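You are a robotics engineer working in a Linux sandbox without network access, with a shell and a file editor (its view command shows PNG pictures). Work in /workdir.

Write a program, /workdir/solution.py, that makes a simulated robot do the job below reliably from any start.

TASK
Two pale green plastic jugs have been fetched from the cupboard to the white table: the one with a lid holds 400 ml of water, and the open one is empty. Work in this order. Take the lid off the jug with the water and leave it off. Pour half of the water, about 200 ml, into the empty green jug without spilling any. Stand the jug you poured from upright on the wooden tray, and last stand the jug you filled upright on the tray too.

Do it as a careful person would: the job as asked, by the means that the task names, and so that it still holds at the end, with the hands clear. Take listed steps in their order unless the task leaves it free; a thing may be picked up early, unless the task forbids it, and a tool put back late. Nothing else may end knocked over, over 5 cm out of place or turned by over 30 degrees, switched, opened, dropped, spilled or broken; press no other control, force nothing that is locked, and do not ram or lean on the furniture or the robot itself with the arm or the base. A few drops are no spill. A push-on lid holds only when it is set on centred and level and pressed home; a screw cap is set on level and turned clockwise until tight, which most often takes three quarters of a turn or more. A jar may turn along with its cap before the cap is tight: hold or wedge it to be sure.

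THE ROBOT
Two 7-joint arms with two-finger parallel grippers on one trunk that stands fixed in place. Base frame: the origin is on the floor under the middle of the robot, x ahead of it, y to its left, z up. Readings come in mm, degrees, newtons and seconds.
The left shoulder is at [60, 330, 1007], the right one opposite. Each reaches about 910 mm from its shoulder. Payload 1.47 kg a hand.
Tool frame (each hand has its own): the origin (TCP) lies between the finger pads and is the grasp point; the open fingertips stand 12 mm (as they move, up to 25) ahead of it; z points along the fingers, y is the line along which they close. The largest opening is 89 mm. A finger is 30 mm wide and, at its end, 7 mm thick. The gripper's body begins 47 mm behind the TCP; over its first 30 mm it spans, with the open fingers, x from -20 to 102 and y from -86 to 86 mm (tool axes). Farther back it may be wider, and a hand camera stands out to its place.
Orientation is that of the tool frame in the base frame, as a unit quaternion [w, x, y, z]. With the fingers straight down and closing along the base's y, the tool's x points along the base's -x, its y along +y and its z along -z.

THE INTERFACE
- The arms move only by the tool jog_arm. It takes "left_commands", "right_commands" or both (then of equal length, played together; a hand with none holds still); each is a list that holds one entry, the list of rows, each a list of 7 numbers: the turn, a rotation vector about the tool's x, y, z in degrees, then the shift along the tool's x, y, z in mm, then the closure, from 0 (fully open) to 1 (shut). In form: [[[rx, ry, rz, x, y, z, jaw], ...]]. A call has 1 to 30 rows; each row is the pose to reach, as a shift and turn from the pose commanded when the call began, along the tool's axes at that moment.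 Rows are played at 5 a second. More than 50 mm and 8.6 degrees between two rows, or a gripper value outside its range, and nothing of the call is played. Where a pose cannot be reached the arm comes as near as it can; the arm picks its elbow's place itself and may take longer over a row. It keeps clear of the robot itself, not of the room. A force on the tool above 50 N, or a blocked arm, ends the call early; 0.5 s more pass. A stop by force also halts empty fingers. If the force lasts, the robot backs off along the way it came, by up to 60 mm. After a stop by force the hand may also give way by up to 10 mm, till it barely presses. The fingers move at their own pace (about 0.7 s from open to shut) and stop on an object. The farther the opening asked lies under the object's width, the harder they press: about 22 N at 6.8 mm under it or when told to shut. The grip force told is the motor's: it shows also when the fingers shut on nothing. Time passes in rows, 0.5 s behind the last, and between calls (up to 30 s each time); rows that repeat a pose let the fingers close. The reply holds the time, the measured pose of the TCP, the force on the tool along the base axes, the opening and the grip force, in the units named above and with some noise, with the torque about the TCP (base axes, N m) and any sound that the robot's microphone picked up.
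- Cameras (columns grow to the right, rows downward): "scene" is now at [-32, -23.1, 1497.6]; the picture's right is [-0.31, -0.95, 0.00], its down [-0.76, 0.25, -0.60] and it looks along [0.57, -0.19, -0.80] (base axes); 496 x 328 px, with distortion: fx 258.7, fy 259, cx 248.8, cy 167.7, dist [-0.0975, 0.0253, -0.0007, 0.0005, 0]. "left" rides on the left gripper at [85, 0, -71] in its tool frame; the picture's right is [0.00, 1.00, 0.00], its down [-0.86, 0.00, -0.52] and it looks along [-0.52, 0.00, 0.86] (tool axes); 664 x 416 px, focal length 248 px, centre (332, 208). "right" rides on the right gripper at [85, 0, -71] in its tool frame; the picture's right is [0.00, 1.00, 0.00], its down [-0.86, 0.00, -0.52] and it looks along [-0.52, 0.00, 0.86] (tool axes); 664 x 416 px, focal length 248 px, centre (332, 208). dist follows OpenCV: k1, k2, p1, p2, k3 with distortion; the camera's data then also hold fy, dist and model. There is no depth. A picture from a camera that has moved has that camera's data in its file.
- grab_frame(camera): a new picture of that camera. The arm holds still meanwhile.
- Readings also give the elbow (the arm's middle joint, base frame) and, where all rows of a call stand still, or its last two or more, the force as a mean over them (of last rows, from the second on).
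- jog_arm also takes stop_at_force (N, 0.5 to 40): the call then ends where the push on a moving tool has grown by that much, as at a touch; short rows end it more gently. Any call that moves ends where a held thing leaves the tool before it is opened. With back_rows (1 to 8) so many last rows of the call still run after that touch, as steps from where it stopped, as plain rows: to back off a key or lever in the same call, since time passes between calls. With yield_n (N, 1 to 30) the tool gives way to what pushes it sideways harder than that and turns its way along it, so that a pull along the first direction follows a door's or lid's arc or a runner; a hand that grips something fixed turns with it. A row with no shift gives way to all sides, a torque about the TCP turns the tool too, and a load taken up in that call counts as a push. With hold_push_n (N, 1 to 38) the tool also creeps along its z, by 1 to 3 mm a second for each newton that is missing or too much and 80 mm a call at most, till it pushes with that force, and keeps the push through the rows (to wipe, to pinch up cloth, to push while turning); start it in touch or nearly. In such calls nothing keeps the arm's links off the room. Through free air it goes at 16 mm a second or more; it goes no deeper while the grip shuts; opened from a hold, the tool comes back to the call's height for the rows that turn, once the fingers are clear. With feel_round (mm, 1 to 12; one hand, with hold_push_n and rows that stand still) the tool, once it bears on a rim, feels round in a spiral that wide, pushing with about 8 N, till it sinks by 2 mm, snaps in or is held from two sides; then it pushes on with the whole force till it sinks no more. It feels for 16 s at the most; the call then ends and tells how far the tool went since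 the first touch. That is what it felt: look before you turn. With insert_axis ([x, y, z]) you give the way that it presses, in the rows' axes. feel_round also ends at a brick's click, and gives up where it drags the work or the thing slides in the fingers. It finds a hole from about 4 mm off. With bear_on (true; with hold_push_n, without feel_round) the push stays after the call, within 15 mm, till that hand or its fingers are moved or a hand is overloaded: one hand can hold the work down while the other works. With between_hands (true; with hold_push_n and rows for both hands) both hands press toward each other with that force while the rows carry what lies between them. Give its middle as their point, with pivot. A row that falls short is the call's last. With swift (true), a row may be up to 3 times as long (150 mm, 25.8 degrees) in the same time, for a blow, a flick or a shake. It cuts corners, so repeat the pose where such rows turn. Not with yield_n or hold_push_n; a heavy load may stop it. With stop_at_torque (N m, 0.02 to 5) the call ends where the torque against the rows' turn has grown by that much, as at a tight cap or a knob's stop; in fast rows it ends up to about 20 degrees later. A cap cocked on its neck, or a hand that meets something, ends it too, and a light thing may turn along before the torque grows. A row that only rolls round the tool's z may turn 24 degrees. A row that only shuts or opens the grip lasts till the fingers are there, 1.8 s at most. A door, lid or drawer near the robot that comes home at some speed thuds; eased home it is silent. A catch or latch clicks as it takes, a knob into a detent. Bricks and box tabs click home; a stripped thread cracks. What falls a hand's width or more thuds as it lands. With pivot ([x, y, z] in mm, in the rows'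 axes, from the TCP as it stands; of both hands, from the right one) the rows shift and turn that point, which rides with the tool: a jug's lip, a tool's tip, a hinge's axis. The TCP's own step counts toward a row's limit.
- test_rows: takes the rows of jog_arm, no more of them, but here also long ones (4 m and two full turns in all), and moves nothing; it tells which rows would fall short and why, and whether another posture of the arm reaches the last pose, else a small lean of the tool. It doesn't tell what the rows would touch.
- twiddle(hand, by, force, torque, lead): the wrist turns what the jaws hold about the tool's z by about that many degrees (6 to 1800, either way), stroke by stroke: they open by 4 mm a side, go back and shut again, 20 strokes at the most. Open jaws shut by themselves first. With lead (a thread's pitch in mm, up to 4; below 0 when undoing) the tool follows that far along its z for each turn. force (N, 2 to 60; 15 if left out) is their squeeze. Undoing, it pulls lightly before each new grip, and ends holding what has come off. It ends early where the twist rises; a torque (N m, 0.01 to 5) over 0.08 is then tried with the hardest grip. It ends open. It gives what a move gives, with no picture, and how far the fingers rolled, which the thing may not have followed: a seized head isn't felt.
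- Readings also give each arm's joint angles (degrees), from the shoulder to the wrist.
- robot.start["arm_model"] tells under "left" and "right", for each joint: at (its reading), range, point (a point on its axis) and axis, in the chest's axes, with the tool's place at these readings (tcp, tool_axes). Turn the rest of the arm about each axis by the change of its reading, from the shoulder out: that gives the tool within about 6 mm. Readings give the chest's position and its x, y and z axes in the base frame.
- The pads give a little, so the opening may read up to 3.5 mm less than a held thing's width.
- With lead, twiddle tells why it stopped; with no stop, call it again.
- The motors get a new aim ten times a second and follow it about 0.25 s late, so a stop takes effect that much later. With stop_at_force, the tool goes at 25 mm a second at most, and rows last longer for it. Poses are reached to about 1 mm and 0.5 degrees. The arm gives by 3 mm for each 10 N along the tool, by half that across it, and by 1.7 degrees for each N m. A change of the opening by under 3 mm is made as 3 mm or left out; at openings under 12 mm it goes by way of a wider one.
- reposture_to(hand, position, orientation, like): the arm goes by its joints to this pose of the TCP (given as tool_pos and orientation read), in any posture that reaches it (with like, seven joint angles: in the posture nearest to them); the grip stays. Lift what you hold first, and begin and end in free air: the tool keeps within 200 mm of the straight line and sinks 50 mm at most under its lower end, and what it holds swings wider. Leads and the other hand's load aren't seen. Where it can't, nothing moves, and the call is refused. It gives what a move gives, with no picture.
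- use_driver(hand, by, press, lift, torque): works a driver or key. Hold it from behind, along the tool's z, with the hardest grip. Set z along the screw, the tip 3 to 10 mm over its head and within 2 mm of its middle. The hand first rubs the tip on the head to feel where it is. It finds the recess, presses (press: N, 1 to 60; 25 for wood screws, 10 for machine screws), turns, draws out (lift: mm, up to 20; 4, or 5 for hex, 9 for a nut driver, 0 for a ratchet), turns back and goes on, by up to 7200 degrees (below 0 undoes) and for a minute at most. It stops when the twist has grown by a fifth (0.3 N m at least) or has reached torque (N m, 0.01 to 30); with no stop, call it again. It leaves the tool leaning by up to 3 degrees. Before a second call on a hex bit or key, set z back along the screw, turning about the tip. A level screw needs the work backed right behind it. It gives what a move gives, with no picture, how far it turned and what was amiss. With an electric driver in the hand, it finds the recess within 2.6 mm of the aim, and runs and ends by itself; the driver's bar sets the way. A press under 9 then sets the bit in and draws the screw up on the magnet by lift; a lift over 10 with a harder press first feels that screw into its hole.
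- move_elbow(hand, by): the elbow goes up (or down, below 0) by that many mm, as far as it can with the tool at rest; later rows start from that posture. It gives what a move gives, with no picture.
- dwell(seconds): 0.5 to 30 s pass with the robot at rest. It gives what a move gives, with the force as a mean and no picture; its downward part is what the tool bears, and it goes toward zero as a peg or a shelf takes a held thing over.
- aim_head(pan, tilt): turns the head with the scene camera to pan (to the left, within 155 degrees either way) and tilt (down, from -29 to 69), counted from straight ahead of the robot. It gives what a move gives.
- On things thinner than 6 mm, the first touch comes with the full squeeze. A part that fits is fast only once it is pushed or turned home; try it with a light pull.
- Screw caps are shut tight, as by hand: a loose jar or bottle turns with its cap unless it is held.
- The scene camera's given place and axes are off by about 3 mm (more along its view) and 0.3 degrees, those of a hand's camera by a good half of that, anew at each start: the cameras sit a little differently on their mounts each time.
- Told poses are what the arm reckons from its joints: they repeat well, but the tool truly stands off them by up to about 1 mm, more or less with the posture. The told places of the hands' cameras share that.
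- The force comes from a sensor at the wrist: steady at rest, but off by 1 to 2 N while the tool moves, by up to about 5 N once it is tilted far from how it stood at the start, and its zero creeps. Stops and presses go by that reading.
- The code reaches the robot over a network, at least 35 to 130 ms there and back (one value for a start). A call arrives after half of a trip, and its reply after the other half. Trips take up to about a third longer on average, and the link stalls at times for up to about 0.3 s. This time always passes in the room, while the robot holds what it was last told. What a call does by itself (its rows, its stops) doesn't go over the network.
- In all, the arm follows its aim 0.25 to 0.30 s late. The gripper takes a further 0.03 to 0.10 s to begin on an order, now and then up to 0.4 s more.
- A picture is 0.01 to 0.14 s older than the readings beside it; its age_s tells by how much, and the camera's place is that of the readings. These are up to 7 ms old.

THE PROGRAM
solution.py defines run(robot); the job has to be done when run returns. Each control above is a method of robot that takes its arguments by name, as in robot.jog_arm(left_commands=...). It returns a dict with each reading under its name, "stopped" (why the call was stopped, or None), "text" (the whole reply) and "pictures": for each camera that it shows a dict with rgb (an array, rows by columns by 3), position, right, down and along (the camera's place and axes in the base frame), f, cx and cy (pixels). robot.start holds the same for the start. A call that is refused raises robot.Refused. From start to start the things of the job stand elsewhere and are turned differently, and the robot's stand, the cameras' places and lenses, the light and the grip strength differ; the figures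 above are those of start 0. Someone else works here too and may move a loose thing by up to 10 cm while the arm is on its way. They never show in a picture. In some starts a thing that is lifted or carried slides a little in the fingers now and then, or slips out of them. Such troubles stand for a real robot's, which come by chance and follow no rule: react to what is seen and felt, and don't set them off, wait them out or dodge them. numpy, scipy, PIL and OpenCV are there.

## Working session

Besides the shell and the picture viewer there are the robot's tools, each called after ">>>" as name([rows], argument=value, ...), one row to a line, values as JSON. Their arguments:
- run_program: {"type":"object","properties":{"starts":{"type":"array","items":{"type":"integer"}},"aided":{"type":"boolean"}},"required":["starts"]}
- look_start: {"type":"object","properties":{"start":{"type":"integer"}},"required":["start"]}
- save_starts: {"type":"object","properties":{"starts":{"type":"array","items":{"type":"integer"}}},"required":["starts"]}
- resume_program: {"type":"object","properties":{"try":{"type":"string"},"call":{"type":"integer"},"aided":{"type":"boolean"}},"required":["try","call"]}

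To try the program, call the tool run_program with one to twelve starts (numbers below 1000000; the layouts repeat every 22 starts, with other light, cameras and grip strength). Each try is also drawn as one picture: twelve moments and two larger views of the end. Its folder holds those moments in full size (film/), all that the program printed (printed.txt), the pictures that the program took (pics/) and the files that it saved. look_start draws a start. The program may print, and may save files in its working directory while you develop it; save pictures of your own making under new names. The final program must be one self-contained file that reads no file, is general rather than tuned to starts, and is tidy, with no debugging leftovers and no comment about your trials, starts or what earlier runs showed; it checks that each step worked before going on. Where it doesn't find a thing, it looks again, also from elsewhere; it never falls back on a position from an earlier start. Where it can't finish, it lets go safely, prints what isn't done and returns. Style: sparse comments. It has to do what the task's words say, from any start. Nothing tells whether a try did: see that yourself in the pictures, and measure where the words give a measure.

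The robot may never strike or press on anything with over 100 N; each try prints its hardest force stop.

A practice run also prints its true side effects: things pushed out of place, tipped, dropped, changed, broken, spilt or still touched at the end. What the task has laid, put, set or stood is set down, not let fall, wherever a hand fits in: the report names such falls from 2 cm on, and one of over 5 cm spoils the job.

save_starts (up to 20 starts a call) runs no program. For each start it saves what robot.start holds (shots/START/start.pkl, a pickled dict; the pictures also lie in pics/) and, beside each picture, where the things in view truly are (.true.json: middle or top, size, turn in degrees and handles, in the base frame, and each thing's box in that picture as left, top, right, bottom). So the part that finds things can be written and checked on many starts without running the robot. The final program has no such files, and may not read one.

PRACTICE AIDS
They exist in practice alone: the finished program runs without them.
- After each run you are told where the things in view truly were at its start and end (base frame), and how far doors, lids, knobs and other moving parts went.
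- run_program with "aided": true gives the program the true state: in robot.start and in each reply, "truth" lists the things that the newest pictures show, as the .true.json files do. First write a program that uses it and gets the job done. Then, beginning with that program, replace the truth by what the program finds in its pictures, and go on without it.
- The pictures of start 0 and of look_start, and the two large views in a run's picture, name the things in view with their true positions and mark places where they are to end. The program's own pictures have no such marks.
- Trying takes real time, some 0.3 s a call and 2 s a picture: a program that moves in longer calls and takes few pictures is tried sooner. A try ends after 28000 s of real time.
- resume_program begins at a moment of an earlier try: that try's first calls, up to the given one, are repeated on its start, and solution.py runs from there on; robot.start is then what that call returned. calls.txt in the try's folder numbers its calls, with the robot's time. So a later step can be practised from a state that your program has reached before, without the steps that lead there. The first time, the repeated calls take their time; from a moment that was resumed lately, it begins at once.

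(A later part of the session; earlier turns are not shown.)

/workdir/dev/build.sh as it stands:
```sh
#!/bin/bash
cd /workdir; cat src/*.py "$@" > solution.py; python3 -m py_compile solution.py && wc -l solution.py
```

```bash
cd /workdir; cat src/e_job.py
```

```text
# ---------------------------------------------------------------- the job

class Job:
    def __init__(self, robot):
        self.robot = robot
        self.arms = [Arm(robot, name) for name in ("left", "right")]
        self.things, self.full, self.empty, self.lid = [], None, None, None
        self.tray, self.table, self.lid_green, self.tab = None, None, None, 0.0
        self.water, self.poured, self.lag = STATED_ML, 0.0, POUR_LAG

    def other(self, arm):
        return self.arms[arm is self.arms[0]]

    def other_jug(self, jug):
        return self.empty if jug is self.full else self.full

    def holder(self, thing):
        return next((arm for arm in self.arms if arm.held is thing), None)

    def on_tray(self, s, margin=0.0):
        return (np.abs((s[:3] - self.tray[:3]) @ spin(2, self.tray[3]))[:2] < TRAY_HALF - margin).all()

    def floor_under(self, thing):
        return TABLE + TRAY_FLOOR * self.on_tray(thing.s) - thing.foot

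    def carries(self, arm):
        return arm.holds() and arm.held.s[2] > self.floor_under(arm.held) + 5

    def room(self, arm, near=(), without=(), other=None):
        things = [t for t in self.things if t is not arm.held and t not in without]
        if other is None:
            partner = self.other(arm)
            other = partner.outline(load=grown(partner.load, 20) if self.carries(partner) else partner.load)
        return Room(things, self.tray, self.table, other, near)

    def park(self, *arms):
        waiting = [arm for arm in arms if arm.grip is None]
        for _ in range(3):
            waiting = [arm for arm in waiting if not arm.travel(PARKED, self.room(arm))]
        if waiting:
            raise Failure(f"the {waiting[0].name} arm found no clear way back")

    # Looking.

    def look(self, *arms, scene=True):
        views = []
        for name in [arm.name for arm in arms] + ["scene"] * scene:
            blockers = np.vstack([arm.outline()[:len(LINK_RADII) if arm.name == name else None]
                                  for arm in self.arms])
            views.append(View(self.robot.grab_frame(camera=name)["pictures"][name], blockers))
        return views

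    def watch(self, arm, points, there=None):
        """Takes a free hand to where it will see the points past the other arm, clear of that one's way."""
        worker = self.other(arm)
        room = self.room(arm, other=grown(worker.outline(np.array([worker.q, *worker.ahead]), worker.load), 30))
        n, rng = 500, arm.rng
        slope = np.radians(rng.uniform(30, 62, (n, 1)))
        along = heading(rng.uniform(0, 360, n)) * np.cos(slope) - UP * np.sin(slope)
        R = frame(along, np.cross(along, UP)) @ spin(2, rng.uniform(-40, 40, n)) @ CAMERA_AXES.T
        eyes = points.mean(0) - along * rng.uniform(330, 470, (n, 1))
        pick, q, ease = arm.postures(eyes - R @ CAMERA, R, room, 80)
        sight = sight_gap(eyes[pick][:, None], points, worker.outline(there, worker.load)).min(1)
        merit = np.minimum(ease, 1) + np.clip(sight / 60, -1, 0.5) - norm(q - arm.q) / 700
        best = np.argmax(np.where(ease > 0.7, merit, -99))
        if ease[best] <= 0.7 or not arm.travel(q[best], self.room(arm)):
            self.park(arm)

    def survey(self):
        for attempt, pan in enumerate((-8, -25, 15, -8)):
            self.robot.aim_head(pan=pan, tilt=52)
            for arm in self.arms:
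                if attempt:
                    self.watch(arm, np.array([[550.0, 200.0 if arm.name == "left" else -250.0, TABLE + 80]]))
            self.park(*self.arms * (not attempt))
            views = self.look(*self.arms)
            jugs = find_jugs(views, HANDLE_PARTS + BODY_PARTS, (560, -50), (300, 550), most=4)[:2]
            jugs = sorted(((lid_colour(views, s), s) for s, _ in jugs), key=lambda jug: jug[0])
            tray = find_tray(views)
            if len(jugs) == 2 and tray is not None and jugs[1][0] > jugs[0][0] + 0.04:
                self.empty, self.full = Thing("empty jug", jugs[0][1]), Thing("full jug", jugs[1][1], lid=True)
                self.lid = Thing("lid", self.full.s, jug=False, lid=True)
                self.things, self.tray, self.table = [self.full, self.empty], tray, Table(views, tray)
                self.lid_green = (jugs[0][0] + jugs[1][0]) / 2
                middle = (self.full.s + self.empty.s + tray) / 3
                self.robot.aim_head(pan=float(azimuth(middle)), tilt=50)
                return
        raise Failure("the two jugs and the tray were not all seen")

    def locate(self, jug, views):
        """Looks for a standing jug around where it was; tells whether it was seen with its handle."""
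        others = [t for t in self.things if t is not jug]
        found = find_jugs(views, jug.parts, jug.s[:2], (140, 140), jug.s[2], others, guess=[jug.s[:3]])
        if not found:
            return False
        s, sure = found[0]
        unmoved = norm(s[:2] - jug.s[:2]) < 10
        s[3] = jug.s[3] + wrap(s[3] - jug.s[3]) * (sure or not unmoved)
        jug.s = s
        return sure or unmoved

    def locate_tray(self, views):
        found = find_tray(views, self.tray)
        if found is None:
            return False
        riders = [t for t in self.things if t.jug and not self.holder(t) and self.on_tray(t.s)]
        shift, self.tray = found - self.tray, found
        for jug in riders * bool(norm(shift[:2]) > NUDGE):
            jug.s = jug.s + shift * [1, 1, 0, 0, 0, 0]
            self.locate(jug, views)
        return True

    def seek(self, locate, points, arms):
        """Looks until `locate` is satisfied, from other places too; gives the last views."""
        for attempt in range(4):
            views = self.look(*self.arms)
            if locate(views):
                return views
            for arm in arms:
                self.watch(arm, points + arm.rng.normal(0, 25, 3))
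        raise Failure("a thing is no longer in sight")

    def check_grip(self, arm, views):
        """Follows a slide of the held jug in the fingers."""
        others = [t for t in self.things if t is not arm.held]
        grip, support = fit_held(views, *arm.pose(), arm.grip, arm.held.parts, others)
        slid = norm(grip.p - arm.grip.p) > 3 or norm(turn_between(grip.R, arm.grip.R)) > 2.5
        if support > 0.5 and slid:
            arm.grip = grip
            arm.held.s = grip.state(*arm.aim)

    # Planning.

    def tray_places(self, jug):
        across, along = (a.ravel() for a in np.meshgrid(np.arange(-50, 51, 10), np.arange(-115, 116, 10)))
        local = np.column_stack([across, along, 0 * along])[np.abs(along) > 70]
        places = local @ spin(2, self.tray[3]).T + self.tray[:3]
        places[:, 2] = norm(np.abs(local) - [0, 100, 0]) / 400
        for other in self.things:
            if other is not jug:
                places = places[norm(places[:, :2] - other.s[:2]) > (145 if other.jug else 108)]
        return places

    def table_places(self, arm, thing):
        free = self.table.free
        cramped = np.maximum(90 - free[:, 2], 0) + np.maximum(130 - self.table.inside(free), 0)
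        places = np.column_stack([free[:, :2], cramped / 150])
        for other in self.things:
            if other is not thing:
                apart = norm(places[:, :2] - other.s[:2])
                places[:, 2] += np.maximum(170 - apart, 0) / 400
                places = places[apart > 118]
        clear = [not self.on_tray(np.r_[place[:2], 0], -60) for place in places]
        return places[(norm(places[:, :2] - arm.points[0, :2]) < 730) & np.array(clear, bool)]

    def plan_onward(self, search, jug, pour, other=None):
        """Adds the rest of the jug's way to a search: the pour if asked, and the tray."""
        arm, load = search.arm, search.grip.in_tool(jug.bulk)
        room = self.room(arm, without=[jug], other=other)
        if pour:
            search.pour(self.empty.s, room, self.room(arm, [self.empty], [jug], other), load)
        search.stand(self.tray_places(jug), TABLE + TRAY_FLOOR, room, load)
        return search

    def plan_lid(self, arm, jug, s, holder):
        """The best way to pull the lid off a jug at s and to set it on the table."""
        jugs, places, ways = [Thing("open jug", s), self.other_jug(jug)], self.table_places(arm, self.lid), []
        close_room, room = (Room(jugs, self.tray, self.table, holder, near) for near in (jugs[:1], []))
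        for yaw in (self.tab, self.tab + 180):
            search = Search.reaching(arm, Grip.on_tab(yaw), np.tile(s, (60, 1)), close_room, 25)
            search.go("pull", [moved(search.s, up=LID_PULL)], [1], close_room)
            search.stand(places, TABLE - LID_FOOT, room, search.grip.in_tool(LID_BALLS))
            ways += search.ways()
        return best_of(ways)

    def reach_handle(self, jug, states, arms):
        """Searches that take the handle of a jug at one of the states, by arm and side."""
        for arm in arms:
            room = self.room(arm, near=[jug], other=self.other(arm).outline(PARKED))
            for side in (1, -1):
                yield Search.reaching(arm, Grip.on_handle(side), states, room, max(len(states) // 3, 20))

    def plan_turn(self, jug, yaw):
        """The best way to swivel a jug on the spot."""
        ways, by = [], wrap(yaw - jug.s[3])
        for arm in self.arms:
            room = self.room(arm, near=[jug], other=self.other(arm).outline(PARKED))
            for grip in (Grip.on_bar(0.0), Grip.on_bar(180.0)):
                search = Search.reaching(arm, grip, np.tile(jug.s, (70, 1)), room, 30)
                search.select(np.repeat(np.arange(len(search.q)), 2))
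                turn = np.resize([by, by - 360 * np.sign(by)], len(search.q))
                search.cost += np.abs(turn) / 1200
                search.go("turn", [moved(search.s, yaw=turn)], [14], room, grip.in_tool(HANDLE_BALLS))
                search.leave(room)
                ways += search.ways()
        return best_of(ways)

    def plan_steadying(self, jug, way):
        """The hold for taking the lid off: that of the given way, else one by the other hand."""
        s, holds = way.keys["in"][-1], [way]
        for search in self.reach_handle(jug, np.tile(s, (50, 1)), [self.other(way.arm)]):
            for hold in search.ways():
                hold.ease, hold.cost = min(hold.ease, way.ease), way.cost + 0.2
                holds.append(hold)
        for hold in holds:
            lid = self.plan_lid(self.other(hold.arm), jug, s, hold.arm.outline(hold.tracks["in"][-1]))
            hold.ease = min(hold.ease, lid.ease) if lid else 0
            hold.cost += max(lid.cost - 0.6, 0) / 4 if lid else 0
        return best_of(holds)

    def plan_taking(self, jug, pour, turning):
        """The best way to take a jug for what is left to do with it, after a turn if asked."""
        turns = self.arms[0].rng.uniform(-180, 180, 800) if turning else np.zeros(150)
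        ways, best = [], None
        for search in self.reach_handle(jug, moved(jug.s, yaw=turns), self.arms):
            ways += self.plan_onward(search, jug, pour, self.other(search.arm).outline(PARKED)).ways(5)
        for way in sorted(ways, key=lambda way: -way.worth):
            if best and best.worth >= way.worth - 0.15 * turning:
                break
            if jug.lid:
                way = self.plan_steadying(jug, way)
            if way and turning:
                way.turn = self.plan_turn(jug, way.keys["in"][-1][3])
                way.ease = min(way.ease, way.turn.ease) if way.turn else 0
                way.cost += 0.15
            best = best_of([best, way])
        return best

    # Handling.

    def as_planned(self, way, jug, views):
        """Whether all still stands as it did when the way was planned."""
        planned = way.keys["in"][-1]
        if len(views) > 1:
            other = self.other_jug(jug)
            before = other.s
            if self.locate(other, views) and norm(other.s[:2] - before[:2]) > NUDGE:
                return False
        if not self.locate(jug, views):
            return False
        if way.grip.width == TAB_THICK:
            tab = find_tab(views[0], jug.s)
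            if abs(wrap(2 * (tab - self.tab))) > 44:
                self.tab = tab
                return False
        elif way.grip.width == HANDLE_THICK and way.arm.station == way.grip.stations[1] and not self.poured:
            water = water_in(views[0], jug)
            self.water = water if water and abs(water - STATED_ML) < 70 else self.water
        return norm(jug.s[:2] - planned[:2]) < 25 and abs(wrap(jug.s[3] - planned[3])) < 15

    def close_in(self, way, jug):
        """Brings the hand to its grip, looking at each station; False if that needs a new plan."""
        arm, grip = way.arm, way.grip
        arm.open_to(grip.opening)
        if not arm.travel(way.start, self.room(arm)):
            return False
        arm.grip, arm.station = grip, grip.stations[0]
        for following in grip.stations[1:] + [(0, 0)]:
            last = following == (0, 0)
            for _ in range(4):
                expected = jug.s
                if not self.as_planned(way, jug, self.look(arm, scene=arm.station == grip.stations[0])):
                    self.withdraw(arm)
                    return False
                if not last or norm(grip.tool(jug.s)[0] - grip.tool(expected)[0]) < 3:
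                    break
                arm.trace(grip, [moved(jug.s, *arm.station)] * 2, speed=30)
            station, arm.station = arm.station, following
            arm.trace(grip, [moved(jug.s, *station), moved(jug.s, *following)], speed=30 if last else 80)
        arm.open_to(0)
        if abs(arm.read("finger_gap") - grip.width) > 4:
            raise Failure(f"the {arm.name} hand did not get its grip")
        return True

    def withdraw(self, arm):
        """Lets go of a thing that stands, and backs away to the grip's first station."""
        grip, arm.held, arm.grip, arm.ahead = arm.grip, None, None, []
        if grip is not None:
            arm.open_to(grip.opening)
            up, back = np.subtract(grip.stations[0], arm.station)
            arm.shift(-back * arm.aim[1][:, 2], speed=50)
            arm.shift(up * UP)

    def release(self, *arms):
        """Frees the hands and takes them away; one that holds a handle lies lowest and goes last."""
        for arm in sorted(arms, key=lambda arm: arm.grip is not None and arm.grip.width == HANDLE_THICK):
            if self.carries(arm):
                self.put_on_table(arm)
            self.withdraw(arm)
            arm.travel(PARKED, self.room(arm))

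    def get_clear(self, arm):
        """Brings the held thing upright and into free air, if it is tilted or something has come close."""
        room, s, n = self.room(arm), arm.held.s, 300
        if s[4] < 5 and arm.ease(arm.q[None], room, arm.load)[0] > 0.8:
            return
        dry = np.r_[moved(s, up=10.0)[:4], min(s[4], 50), 0]
        steps = np.c_[arm.rng.normal(0, 70, (n, 2)), arm.rng.uniform(20, 140, n), arm.rng.normal(0, 15, n)]
        goals = np.c_[dry[:4] + steps, np.zeros((n, 2))]
        track, worst = arm.follow(np.tile(arm.q, (n, 1)), *arm.grip.tool(between([s, dry, goals], [1, 10])),
                                  room, arm.load)
        merit = (2 * np.minimum(worst, 0.6) + np.minimum(arm.ease(track[:, -1], room, arm.load), 1)
                 - norm(steps) / 500 - (room.table.inside(goals) < 60))
        arm.trace(arm.grip, [s, dry, goals[merit.argmax()]], speed=50, rate=10)

    def refresh(self, jug):
        """With the hands clear, finds the jug again and notes what else has been moved."""
        self.park(*self.arms)
        free = [arm for arm in self.arms if arm.grip is None]
        views = self.seek(lambda views: self.locate(jug, views), jug.landmarks(), free)
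        self.locate_tray(views)
        self.locate(self.other_jug(jug), views)
        self.park(*self.arms)
        return views

    def take(self, jug, pour):
        """Takes a jug by its handle, after turning it where it stands awkwardly; gives the arm."""
        turned = False
        for attempt in range(6):
            if self.holder(jug):
                return self.holder(jug)
            self.release(*self.arms)
            self.refresh(jug)
            way = self.plan_taking(jug, pour, False)
            if way is None or (way.ease < 0.7 and not turned):
                way = best_of([way, self.plan_taking(jug, pour, True)])
            if way and way.turn:
                if not self.close_in(way.turn, jug):
                    continue
                arm, (first, last) = way.turn.arm, way.turn.keys["turn"]
                arm.held, turned = jug, True
                arm.trace(arm.grip, [jug.s, moved(jug.s, yaw=last[3] - first[3] - wrap(jug.s[3] - first[3]))])
                self.withdraw(arm)
                self.park(arm)
            if way and self.close_in(way, jug):
                way.arm.held = jug
        raise Failure(f"found no way to take the {jug.name}")

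    def put_on_table(self, arm):
        thing, other = arm.held, self.other(arm)
        for attempt in range(4):
            searches = [Search.holding(arm) for _ in range(3)]
            for search in searches:
                search.stand(self.table_places(arm, thing), TABLE - thing.foot, self.room(arm), arm.load)
            way = best_of(way for search in searches for way in search.ways())
            if way:
                arm.trace(arm.grip, way.keys["to stand"], speed=80)
                return self.set_down(arm)
            self.get_clear(arm)
            if attempt and not self.carries(other):
                self.release(other)
        raise Failure(f"found no place for the {thing.name}")

    def set_down(self, arm):
        """Lowers the held thing until it bears on what is under it, and lets go."""
        thing = arm.held
        floor = self.floor_under(thing)
        above = state(*thing.s[[0, 1, 3]], min(floor + 28, thing.s[2]))
        arm.trace(arm.grip, [thing.s, above], speed=70)
        for touches in range(6):
            before = thing.s[2]
            if arm.shift((floor - 10 - before) * UP, speed=5, stop_at_force=3.0):
                raise Failure(f"nothing was felt under the {thing.name}")
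            if touches and before - thing.s[2] < 1:
                break
        thing.s = state(*thing.s[[0, 1, 3]], floor)
        self.withdraw(arm)

    def bring(self, arm, pour):
        """Carries the held jug up to the other jug or over the tray, and follows if that is moved."""
        jug, helper = arm.held, self.other(arm)
        leg, *later = ("to pour", "pour") if pour else ("to stand", "down", "out")
        locate = (lambda views: self.locate(self.empty, views)) if pour else self.locate_tray

        def place():
            return self.empty.s if pour else self.tray

        for attempt in range(8):
            goal = place()
            way = best_of(self.plan_onward(Search.holding(arm), jug, pour, helper.outline(PARKED)).ways())
            if way is None:
                if self.carries(arm):
                    self.get_clear(arm)
                continue
            if pour:
                points = self.empty.landmarks()
            else:
                points = box(*TRAY_HALF, TRAY_SIDE, TRAY_SIDE)[::2] @ spin(2, goal[3]).T + goal[:3]
            arm.ahead = [q for name in (leg, *later) for q in way.tracks[name]]
            self.watch(helper, points, way.tracks[leg][-1])
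            locate(self.look(helper))
            keys = [*way.keys[leg], *way.keys[later[0]]]
            path = arm.grip.tool(between(keys, [6] * len(keys)))
            if norm(place()[:2] - goal[:2]) > NUDGE or not arm.can_follow(*path):
                continue
            arm.trace(arm.grip, way.keys[leg], speed=70)
            arm.ahead = arm.ahead[len(way.tracks[leg]) - 1:]
            self.check_grip(arm, self.seek(locate, points, [helper]))
            if norm(place()[:2] - goal[:2]) < NUDGE:
                return
        self.release(arm)
        raise Failure(f"found no way to carry the {jug.name}")

    # The steps.

    def covered(self):
        """Looks where the lid is; gives the jug that it is on, or None."""
        jugs = [self.full, self.empty]
        views = self.look(*self.arms) if self.holder(self.full) else self.refresh(self.full)
        for jug in jugs:
            jug.lid = bool(lid_colour(views, jug.s) > self.lid_green)
            if jug.lid:
                return jug
        place = find_lid(views, self.lid.s, jugs)
        if place is not None:
            self.lid.s = state(*place[:2], 0.0, TABLE - LID_FOOT)
            self.things = jugs + [self.lid]
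        return None

    def pull_lid(self, jug):
        """One hand holds the jug down by its handle while the other pulls the lid up by its tab."""
        holder = self.take(jug, pour=jug is self.full)
        arm = self.other(holder)
        for attempt in range(3):
            way = self.plan_lid(arm, jug, jug.s, holder.outline())
            if way and self.close_in(way, jug):
                break
        else:
            raise Failure("found no way to the lid")
        arm.held, self.lid.s, jug.lid = self.lid, jug.s, False
        before = arm.downward()
        if not arm.shift(LID_PULL * UP, speed=7) or arm.downward() - before > 6:
            arm.trace(arm.grip, [self.lid.s, jug.s], speed=10)
            self.withdraw(arm)
            raise Failure("the lid did not come off")

    def take_lid_off(self):
        if not self.holder(self.lid):
            jug = self.full if self.full.lid else self.covered()
            if jug is None:
                return
            self.pull_lid(jug)
        arm, holder = self.holder(self.lid), self.holder(self.full)
        self.put_on_table(arm)
        self.things = [self.full, self.empty, self.lid]
        self.release(*[arm] if holder else self.arms)
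        self.park(arm)
        if self.covered():
            raise Failure("the lid is still on a jug")
        if holder and holder.held:
            way = best_of(self.plan_onward(Search.holding(holder), self.full, True).ways())
            if way is None or way.ease < 0.7:
                self.withdraw(holder)

    def tip(self, arm, tilt, rate):
        jug = arm.held
        path = pouring(self.empty.s, jug.s[3], np.linspace(jug.s[4], tilt, 40))
        if not arm.glide(*arm.grip.tool(path), speed=50, rate=rate):
            raise Failure("the jug met something while it was tilted")

    def gauge(self, arm, expected):
        """The water in the jug being filled; a surprising reading has to be seen from two places."""
        readings, helper = [expected], self.other(arm)

        def agreed(views):
            ml = self.locate(self.empty, views) and water_in(views[self.arms.index(helper)], self.empty)
            like = [earlier for earlier in readings if ml and abs(ml - earlier) < 32]
            if ml:
                readings.append(np.mean([ml] + like))
            return bool(like)

        self.seek(agreed, self.empty.landmarks(), [helper])
        return readings[-1]

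    def pour_half(self):
        """Pours in stages; the level after each tells how much more tilt the water needs than in theory."""
        arm = self.take(self.full, pour=True)
        wanted = (self.water + STATED_ML) / 4
        dry = min(tilt_leaving(self.water) - 6, 54)
        self.bring(arm, pour=True)
        for ml in (0.65 * wanted, wanted, wanted, wanted):
            if self.poured > ml - 14:
                continue
            self.tip(arm, dry, 10)
            before = self.empty.s
            self.check_grip(arm, self.seek(lambda views: self.locate(self.empty, views),
                                           self.empty.landmarks(), [self.other(arm)]))
            if norm(self.empty.s[:2] - before[:2]) > NUDGE:
                raise Failure("the jug to be filled was moved")
            if abs(arm.grip.p[1]) > FINGERTIPS:
                self.get_clear(arm)
                self.release(arm)
                raise Failure("the jug slid to the fingertips and has to be taken anew")
            tilt = min(tilt_leaving(self.water - ml) + self.lag, POUR_PATH[-1, 0])
            self.tip(arm, dry, 10)
            self.tip(arm, tilt_leaving(self.water - self.poured), 4)
            self.tip(arm, tilt, 1.2)
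            self.robot.dwell(seconds=7)
            self.tip(arm, dry, 6)
            self.poured = self.gauge(arm, ml)
            self.lag = tilt - tilt_leaving(self.water - self.poured)
        self.tip(arm, 0, 10)
        print(f"Poured about {self.poured:.0f} ml of {self.water:.0f} ml.")
        if self.poured < wanted - 30:
            raise Failure("too little water ran out")

    def stand_on_tray(self, jug):
        if self.holder(jug) or not self.on_tray(jug.s, 50):
            arm = self.take(jug, pour=False)
            self.bring(arm, pour=False)
            self.set_down(arm)
        self.refresh(jug)
        if not self.on_tray(jug.s, 50):
            raise Failure(f"the {jug.name} is not on the tray")

    # When a step has failed.

    def recover(self):
        """Brings what is carried into free air, and frees the other hands."""
        for arm in self.arms:
            if self.carries(arm):
                self.get_clear(arm)
            elif arm.held is not None:
                thing, arm.held = arm.held, None
                thing.s = state(*thing.s[[0, 1, 3]], self.floor_under(thing))
        self.release(*[arm for arm in self.arms if arm.held is None])

    def let_go(self):
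        self.release(*self.arms)
        self.park(*self.arms)


def attempt(robot, action):
    try:
        action()
        return True
    except (Failure, robot.Refused) as error:
        print(f"Trouble: {error}")
        return False


def run(robot):
    job = Job(robot)
    steps = [("find the jugs and the tray", job.survey),
             ("take the lid off", job.take_lid_off),
             ("pour half of the water", job.pour_half),
             ("stand the jug poured from on the tray", lambda: job.stand_on_tray(job.full)),
             ("stand the filled jug on the tray", lambda: job.stand_on_tray(job.empty))]
    for i, (_, step) in enumerate(steps):
        for _ in range(4):
            if attempt(robot, step):
                break
            attempt(robot, job.recover)
        else:
            attempt(robot, job.let_go)
            print("Not done: " + "; ".join(name for name, _ in steps[i:]) + ".")
            return
    print("Done.")
```

>>> run_program(starts=[99], aided=true)

```text
start 99: the program ran to its end; ended at 351 s after 171 calls; force stops 0; side effects: none; picture: runs/040_start99/film.png
truly, at the start (base frame, mm): jug middle [478.0, -264.0, 797.0], turned -21.0 degrees; jug middle [521.0, -31.0, 797.0], turned 131.0 degrees; tray top [770.0, -83.0, 719.0], turned -90.0 degrees; jug lid middle [485.0, -246.0, 882.0], turned -21.0 degrees
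truly, at the end (base frame, mm): jug middle [761.0, 23.0, 806.0], turned -84.0 degrees; jug middle [727.0, -179.0, 806.0], turned 179.0 degrees; tray top [770.0, -83.0, 719.0], turned -90.0 degrees
140|CAL filled jug holds 191; poured 196; water 403; lag 1.9
171|Done.
```

```bash
cd /workdir; cat dev/spy.py; grep -n "repost" runs/040_start99/log.txt | head -80; cat runs/040_start99/printed.txt
```

```text
# ======== DEV ========
import functools, time as _t
np.set_printoptions(precision=1, suppress=True, linewidth=200)
_S = {"truth": [], "clock": 0, "n": 0, "notes": []}
import builtins as _b
_LOG = open("log.txt", "w")
def print(*a, **k):
    t = " ".join(str(x) for x in a)
    _LOG.write(t + "\n"); _LOG.flush()
    if any(w in t for w in ("Trouble", "Done", "Not done", "CAL", "REFUSED", "close_in: False", "SLID", "MOVED")) or ("SOUND" in t and "'pop'" not in t) or ("   stop" in t and "as was asked" not in t):
        _b.print(f"{_S['n']}|" + t[:170].strip())

class _Spy:
    def __init__(s, r): s._r = r; s.start = r.start; s.Refused = r.Refused
    def __getattr__(s, name):
        f = getattr(s._r, name)
        def g(**kw):
            _S["n"] += 1
            try: out = f(**kw)
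            except s.Refused as e:
                print("   REFUSED", name, str(e)[:200]); raise
            _S["clock"] = out.get("clock", _S["clock"])
            if out.get("truth"): _S["truth"] = out["truth"]
            if out.get("stopped"): print("   stop", _S["n"], name, out["stopped"][:150], out.get("left_contact_force"), out.get("right_contact_force"))
            if name == "reposture_to":
                d = np.array(out[kw["hand"] + "_joint angles"]) - kw["like"]
                if np.abs(d).max() > 4: print("   repost", _S["n"], kw["hand"], np.array(kw["like"]), "off", d)
            snd = {k: v for k, v in out.items() if ("sound" in k or "heard" in k or "micro" in k) and v}
            if snd: print("   SOUND", _S["n"], snd)
            return out
        return g

def _tr(thing):
    J = [t for t in _S["truth"] if t["name"] == ("jug" if thing.jug else "jug lid")]
    if not J: return ""
    p, Q = pose_of(thing.s); c = p + Q @ ([19.5, 0, 86.5] if thing.jug else [0, 0, 172.5])
    t = min(J, key=lambda t: norm(np.array(t["centre"]) - c))
    return f"err {c - t['centre']} yaw {wrap(thing.s[3] - t['yaw'] + 90):.0f} tilt {t['tilt']}"

def _wrap(cls, name, show):
    f = getattr(cls, name)
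    @functools.wraps(f)
    def g(self, *a, **k):
        out = f(self, *a, **k)
        print(f"[{_S['n']} {_S['clock']:.0f}s] {name}:", show(self, out, *a, **k), flush=True)
        return out
    setattr(cls, name, g)

def _d(w): return "None" if w is None else f"{w.arm.name[0]}{int(np.sign(w.grip.R[1,2])):+d} e{w.ease:.2f} c{w.cost:.2f} {list(w.keys)} yaw {wrap(w.keys['in'][-1][3]):.0f}"
def _tt(j):
    t = [t for t in _S["truth"] if t["name"] == "tray"]
    return f"err {j.tray[:2] - t[0]['top'][:2]} {wrap(j.tray[3] - t[0]['yaw'] - 90):.0f}" if t else ""
_wrap(Job, "survey", lambda j, o: (j.full.s[[0, 1, 3]], _tr(j.full), j.empty.s[[0, 1, 3]], _tr(j.empty), j.tray[[0, 1, 3]], _tt(j), len(j.table.free)))
_wrap(Job, "locate", lambda j, o, jug, v: f"{jug.name} {o} {len(v)}v {jug.s[[0, 1, 3]]} {_tr(jug)}")
_wrap(Job, "locate_tray", lambda j, o, v: f"{o} {j.tray[[0, 1, 3]]} {_tt(j)}")
_wrap(Job, "plan_taking", lambda j, o, jug, p, t: f"{jug.name} turning {t} {_d(o)} turn {_d(o.turn) if o else None}")
_wrap(Job, "close_in", lambda j, o, w, jug: f"{o} {_d(w)} gap {w.arm.read('finger_gap')} {w.arm.read('gripper_force')} F {w.arm.read('contact_force')}")
_wrap(Job, "check_grip", lambda j, o, a, v: ("SLID " if norm(a.grip.p[1:] * [np.sign(a.grip.p[1]), 1] - [11.1, 116.5]) > 9 else "") + f"{a.grip.p} {_S['fit']} {a.held.s} {_tr(a.held)}")
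_wrap(Job, "set_down", lambda j, o, a: "")
_wrap(Job, "tip", lambda j, o, a, t, r: f"{t:.1f} poured {j.poured:.0f} of {j.water:.0f} lag {j.lag:.1f} q {a.q}")
_wrap(Job, "watch", lambda j, o, a, *r: f"{a.name} {a.pose()[0]}")
_wrap(Arm, "downward", lambda a, o: f"{a.name} {o:.2f} z {a.held.s[2] if a.held else 0:.1f}")
_lo = Job.locate
def _lo2(j, jug, v):
    b = jug.s.copy(); o = _lo(j, jug, v)
    if norm(jug.s[:2] - b[:2]) > 16: print(f"   MOVED {jug.name} by {jug.s[:2] - b[:2]} {o} {_tr(jug)}")
    return o
Job.locate = _lo2
_lt = Job.locate_tray
def _lt2(j, v):
    b = j.tray.copy(); o = _lt(j, v)
    if norm(j.tray[:2] - b[:2]) > 16: print(f"   MOVED tray by {j.tray[:2] - b[:2]} {_tt(j)}")
    return o
Job.locate_tray = _lt2
_fh = fit_held
def fit_held(views, p, R, grip, *a):
    g, sup = _fh(views, p, R, grip, *a); _S["fit"] = f"fit {g.p - grip.p} {turn_between(grip.R, g.R)} sup {sup:.2f}"; return g, sup
_fl = find_lid
def find_lid(v, n, j):
    o = _fl(v, n, j); print(f"   lid at {o} expected {n[:2]}"); return o
_ft = find_tab
def find_tab(v, s):
    o = _ft(v, s); print(f"   tab {o}"); return o
_lc = lid_colour
def lid_colour(v, s):
    o = _lc(v, s); print(f"   lid_colour {o:.2f}"); return o
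_wi = water_in
def water_in(v, jug):
    o = _wi(v, jug); print(f"   water_in {jug.name} {o and round(o)} from {norm(v.eye - jug.s[:3]):.0f}"); return o
_ap = Job.as_planned
def _ap2(j, way, jug, views):
    o = _ap(j, way, jug, views)
    if o and jug is j.empty and way.grip.width == HANDLE_THICK and way.arm.station == way.grip.stations[1]:
        print(f"   CAL filled jug holds {_wi(views[0], jug) or 0:.0f}; poured {j.poured:.0f}; water {j.water:.0f}; lag {j.lag:.1f}")
    return o
Job.as_planned = _ap2
_run = run
def run(robot):
    _run(_Spy(robot))
13:   repost 27 left [-20.    1.2  35.5 111.1  22.   46.9  59.7] off [ 4.5 -0.1 -4.6 -0.1  0.1  0.3 -0. ]
14:   repost 29 left [-10.   61.4  87.2 132.6  30.4 -42.3 -82.8] off [-0.1 -3.4 -2.   0.7 -2.6  1.8  5.4]
21:   repost 40 right [-85.5   3.3  86.2 113.2  -0.1  77.7  34.4] off [ 10.5  -2.  -11.3  -0.1   1.8   0.3  -1.4]
22:   repost 41 right [-112.6   14.9  129.6  117.4  -12.    72.6    1.5] off [ 5.9  2.  -4.8 -0.2 -2.5  0.7  1.9]
38:   repost 68 right [-42.2   3.2  25.8  96.9  30.8  87.6   7.8] off [ 8.4 -0.  -8.7 -0.2  0.6  0.4 -0.2]
77:   repost 136 right [  30.6   66.4   68.4   66.1 -111.   130.2  123.2] off [ 1.4 -2.6 -4.8 -0.3  4.9 -2.6  1.1]
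91:   repost 167 right [-36.   -1.4  26.  111.2 -27.3  76.2 105.3] off [-4.9 -0.1  5.   0.1  0.1 -0.1 -0.3]
140|CAL filled jug holds 191; poured 196; water 403; lag 1.9
171|Done.
```

View /workdir/runs/040_start99/film.png

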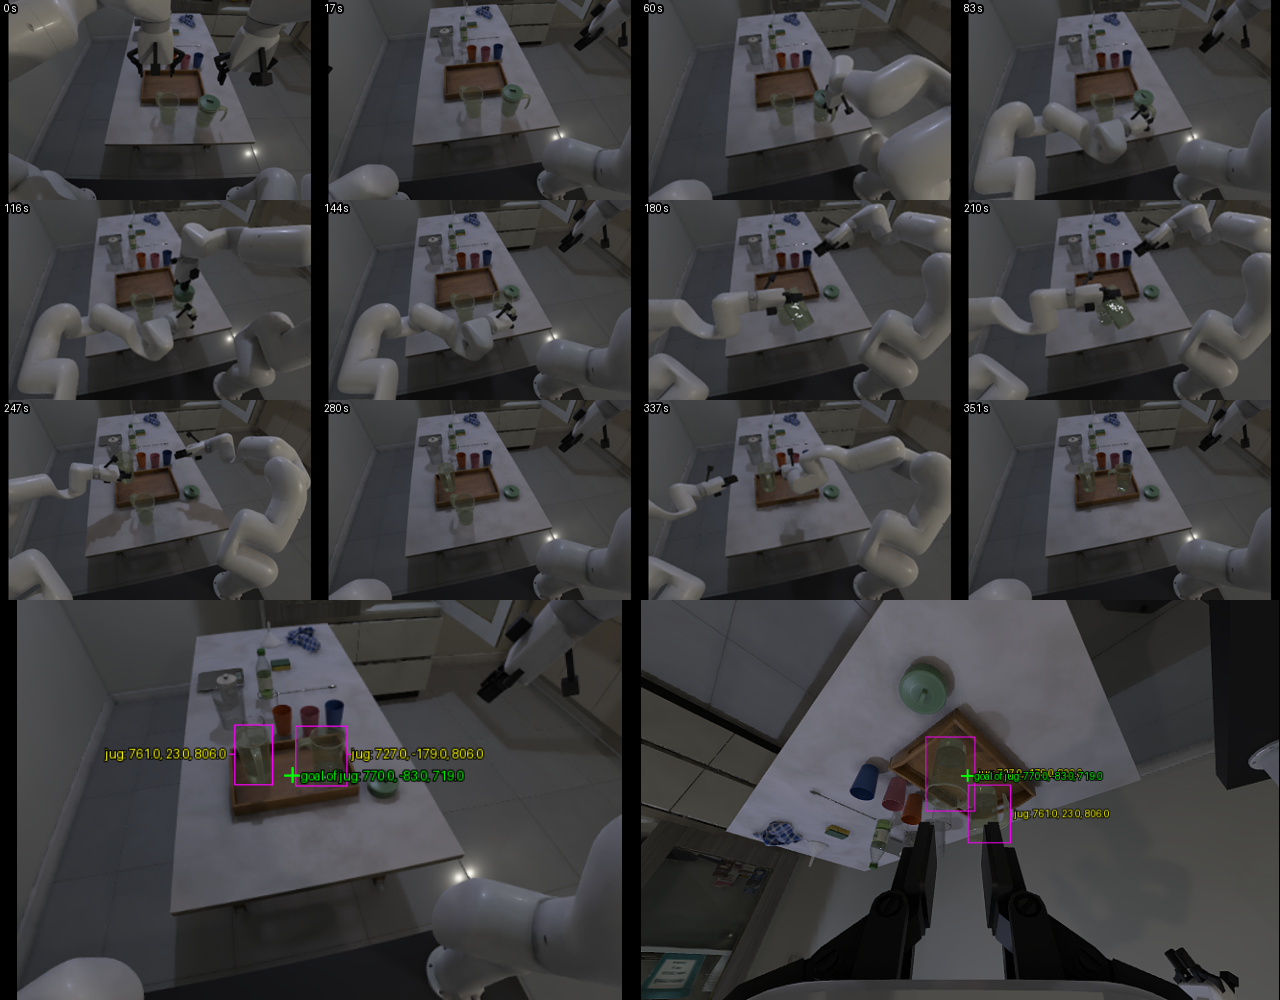

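```bash
cd /workdir; cat dev/hop.py; cat dev/hop2.py; dev/build.sh dev/hop.py
```

```text
import pickle
class _Rec:
    def __init__(s, r): s._r = r; s.start = r.start; s.Refused = r.Refused; s.last = r.start; s.rec = []
    def __getattr__(s, name):
        f = getattr(s._r, name)
        def g(**kw):
            try: out = f(**kw)
            except s.Refused as e:
                if name == "reposture_to": s.rec.append((kw["hand"], {h: s.last[h + "_joint angles"] for h in ("left", "right")}, kw["like"], None, str(e)))
                raise
            if name == "reposture_to": s.rec.append((kw["hand"], {h: s.last[h + "_joint angles"] for h in ("left", "right")}, kw["like"], out[kw["hand"] + "_joint angles"], out["text"]))
            if "left_joint angles" in out: s.last = out
            return out
        return g
def run(robot):
    r = _Rec(robot); j = Job(r); j.survey()
    rng = np.random.default_rng()
    for a in j.arms: a.rng = rng
    try:
        for k in range(8):
            arm = j.arms[k % 2]
            for i in range(14):
                try:
                    if i % 2: j.watch(arm, [j.empty, j.full][i % 4 // 2].landmarks() + rng.normal(0, 80, 3) * [1, 1, 0])
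                    else:
                        jug = [j.empty, j.full][i % 4 // 2]
                        ws = [w for s in j.reach_handle(jug, moved(jug.s, yaw=rng.uniform(-180, 180, 60)), [arm]) for w in s.ways(3)]
                        if ws: arm.travel(ws[rng.integers(len(ws))].start, j.room(arm))
                except Failure as e: print(e)
            try: j.park(arm)
            except Failure as e: print(e)
    finally:
        pickle.dump(r.rec, open("rec.pkl", "wb")); print(len(r.rec))
exec(open('dev/lib.py').read())
A={n:Arm(R0(0),n) for n in ('left','right')}
def path(a,q0,q1):
    p=a.chain(np.linspace(q0,q1,21))[0]; d=p[-1]-p[0]; t=np.clip((p-p[0])@d/max(d@d,1),0,1)
    return min(p[0,2],p[-1,2])-p[:,2].min(), norm(p-p[0]-t[:,None]*d).max(), p
if __name__=='__main__':
  for f in sys.argv[1:]:
    rec=pickle.load(open(f+'/rec.pkl','rb')); ok=[]
    for i,(h,st,like,out,text) in enumerate(rec):
        a=A[h]; q0=np.array(st[h]); like=np.array(like); sink,dev,p=path(a,q0,like)
        off=None if out is None else np.array(out)-like
        bad=off is None or np.abs(off[[1,3,5]]).max()>5 or np.abs(off).max()>30 or 'stopped' in text
        if bad:
            print(i,h,np.rint(q0).astype(int),'->',np.rint(like).astype(int),f"sink {sink:.0f} dev {dev:.0f} z {p[0,2]:.0f} {p[-1,2]:.0f}", 'off',None if off is None else np.rint(off).astype(int), None if off is None else np.rint(path(a,q0,np.array(out))[:2]), 'STOP' if 'stopped' in text else '')
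        else: ok.append((sink,dev))
    print(len(ok),np.percentile(ok,[50,90,99,100],axis=0).T)
    print(rec[5][4][:900])
1547 solution.py
```

>>> run_program(starts=[99,98,97], aided=true)

```text
start 99: the program ran to its end; ended at 624 s after 302 calls; force stops 0; side effects: none; picture: runs/041_start99/film.png
truly, at the start (base frame, mm): jug middle [478.0, -264.0, 797.0], turned -21.0 degrees; jug middle [521.0, -31.0, 797.0], turned 131.0 degrees; tray top [770.0, -83.0, 719.0], turned -90.0 degrees; jug lid middle [485.0, -246.0, 882.0], turned -21.0 degrees
truly, at the end (base frame, mm): jug middle [478.0, -264.0, 797.0], turned -21.0 degrees; jug middle [521.0, -31.0, 797.0], turned 131.0 degrees; tray top [770.0, -83.0, 719.0], turned -90.0 degrees; jug lid middle [485.0, -246.0, 882.0], turned -21.0 degrees
297

start 98: the program ran to its end; ended at 605 s after 295 calls; force stops 0; side effects: none; picture: runs/041_start98/film.png
truly, at the start (base frame, mm): jug middle [520.0, -384.0, 797.0], turned -30.0 degrees; jug middle [524.0, -195.0, 797.0], turned -2.0 degrees; tray top [770.0, -217.0, 719.0], turned -90.0 degrees; jug lid middle [530.0, -367.0, 882.0], turned -30.0 degrees
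truly, at the end (base frame, mm): jug middle [520.0, -384.0, 797.0], turned -30.0 degrees; jug middle [524.0, -195.0, 797.0], turned -2.0 degrees; tray top [770.0, -217.0, 719.0], turned -90.0 degrees; jug lid middle [530.0, -367.0, 882.0], turned -30.0 degrees
290

start 97: the program ran to its end; ended at 583 s after 283 calls; force stops 0; side effects: none; picture: runs/041_start97/film.png
truly, at the start (base frame, mm): jug middle [520.0, -277.0, 797.0], turned -30.0 degrees; jug middle [509.0, -83.0, 797.0], turned 170.0 degrees; tray top [763.0, -95.0, 719.0], turned -89.0 degrees; jug lid middle [530.0, -260.0, 882.0], turned -30.0 degrees
truly, at the end (base frame, mm): jug middle [520.0, -277.0, 797.0], turned -30.0 degrees; jug middle [509.0, -83.0, 797.0], turned 170.0 degrees; tray top [763.0, -95.0, 719.0], turned -89.0 degrees; jug lid middle [530.0, -260.0, 882.0], turned -30.0 degrees
278
```

```bash
cd /workdir; dev/build.sh dev/spy.py; python3 dev/hop2.py runs/041_start99 runs/041_start98 runs/041_start97 | cut -c1-220
```

```text
1614 solution.py
118 right [  3   3  32 128  -3  15 -50] -> [-35   0  83 145  16 -20 -29] sink 0 dev 13 z 976 975 off [ 45   0 -45   0  -1   0   2] [ 2. 12.] 
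268 right [ 49 -37 -16 143 -77 105  40] -> [  97  -59  -44  152 -102  119   77] sink 0 dev 11 z 1144 1095 off [-5  4  2  0  3 -6  1] [ 0. 10.] 
269 right [ 92 -55 -42 152 -99 113  78] -> [ 142  -81  -70  161 -126  131  114] sink 0 dev 26 z 1095 965 off [-1  5  1 -1  5 -4  4] [ 0. 25.] 
270 right [ 141  -76  -69  160 -121  127  118] -> [ 119  -45  -46  146 -102  126  119] sink 0 dev 22 z 965 1140 off [-6  4  3  0  3 -5  1] [ 0. 24.] 
293 [[  0.    3.   27.7  36.5]
 [ 15.3  33.   59.5 103.4]]
clock: 24.7
left_tool_pos: [594.1, 264.7, 976.9]
left_orientation: [0.299, 0.946, 0.126, -0.003]
left_contact_force: [0.1, 0.3, -0.2]
left_ft_torque: [-0.04, 0.01, -0.01]
left_finger_gap: 88.8
left_gripper_force: 0.1
left_joint angles: [-35.9, 13.3, 32.8, 107.1, 31.2, 63.3, -3.6]
left_elbow: [166.1, 371.9, 1282.0]
right_tool_pos: [440.3, -451.2, 1192.5]
right_orientation: [0.206, -0.402, 0.89, 0.067]
right_contact_force: [-0.1, 0.0, 0.2]
right_ft_torque: [-0.01, 0.0, 0.0]
right_finger_gap: 88.8
right_gripper_force: 0.1
right_joint angles: [-30.5, -20.1, -1.2, 105.2, 23.6, 87.8, 100.3]
right_elbow: [15.0, -305.0, 1299.9]
chest position: [-0.1, 0.1, 1007.1]
chest axes: [[1.0, -0.0001, 0.0], [0.0001, 1.0, 0.0], [0.0, 0.0, 1.0]]
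head pan, tilt: [-12.1, 50.1]
290 [[ 0.   4.5 33.1 68.7]
 [13.6 32.3 63.9 79.5]]
clock: 23.4
left_tool_pos: [629.1, -6.0, 1027.4]
left_orientation: [0.444, 0.634, -0.571, 0.273]
left_contact_force: [0.2, 2.5, 0.9]
left_ft_torque: [-0.07, -0.01, 0.04]
left_finger_gap: 88.9
left_gripper_force: 0.1
left_joint angles: [-26.7, 48.2, 61.3, 83.3, 24.9, 58.2, -76.4]
left_elbow: [291.0, 395.1, 1184.0]
right_tool_pos: [441.2, -450.6, 1192.6]
right_orientation: [0.205, -0.402, 0.89, 0.066]
right_contact_force: [0.1, -0.2, 0.1]
right_ft_torque: [0.03, 0.02, 0.02]
right_finger_gap: 88.9
right_gripper_force: 0.0
right_joint angles: [-31.5, -20.1, -0.3, 105.1, 23.8, 87.8, 100.2]
right_elbow: [16.0, -303.0, 1300.0]
chest position: [0.0, 0.2, 1007.0]
chest axes: [[1.0, 0.0001, 0.0], [-0.0001, 1.0, 0.0], [0.0, 0.0, 1.0]]
head pan, tilt: [-22.4, 50.0]
278 [[ 0.   5.6 25.2 33.8]
 [14.4 30.2 60.4 73.7]]
clock: 24.6
left_tool_pos: [534.1, 274.2, 1059.6]
left_orientation: [0.511, 0.843, 0.065, -0.156]
left_contact_force: [0.1, 0.5, -0.4]
left_ft_torque: [-0.07, 0.03, -0.03]
left_finger_gap: 88.8
left_gripper_force: 0.1
left_joint angles: [14.6, 22.5, -41.5, 94.4, 62.6, 115.0, -19.6]
left_elbow: [212.1, 326.0, 1262.9]
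right_tool_pos: [441.3, -451.0, 1192.6]
right_orientation: [0.205, -0.401, 0.89, 0.065]
right_contact_force: [0.8, 1.2, -0.8]
right_ft_torque: [-0.13, 0.08, -0.03]
right_finger_gap: 88.8
right_gripper_force: 0.1
right_joint angles: [-31.0, -20.0, -0.6, 105.1, 23.6, 87.7, 100.4]
right_elbow: [16.0, -304.0, 1300.0]
chest position: [0.1, 0.1, 1007.1]
chest axes: [[1.0, -0.0001, 0.0], [0.0001, 1.0, 0.0], [0.0, 0.0, 1.0]]
head pan, tilt: [-14.4, 50.1]
```

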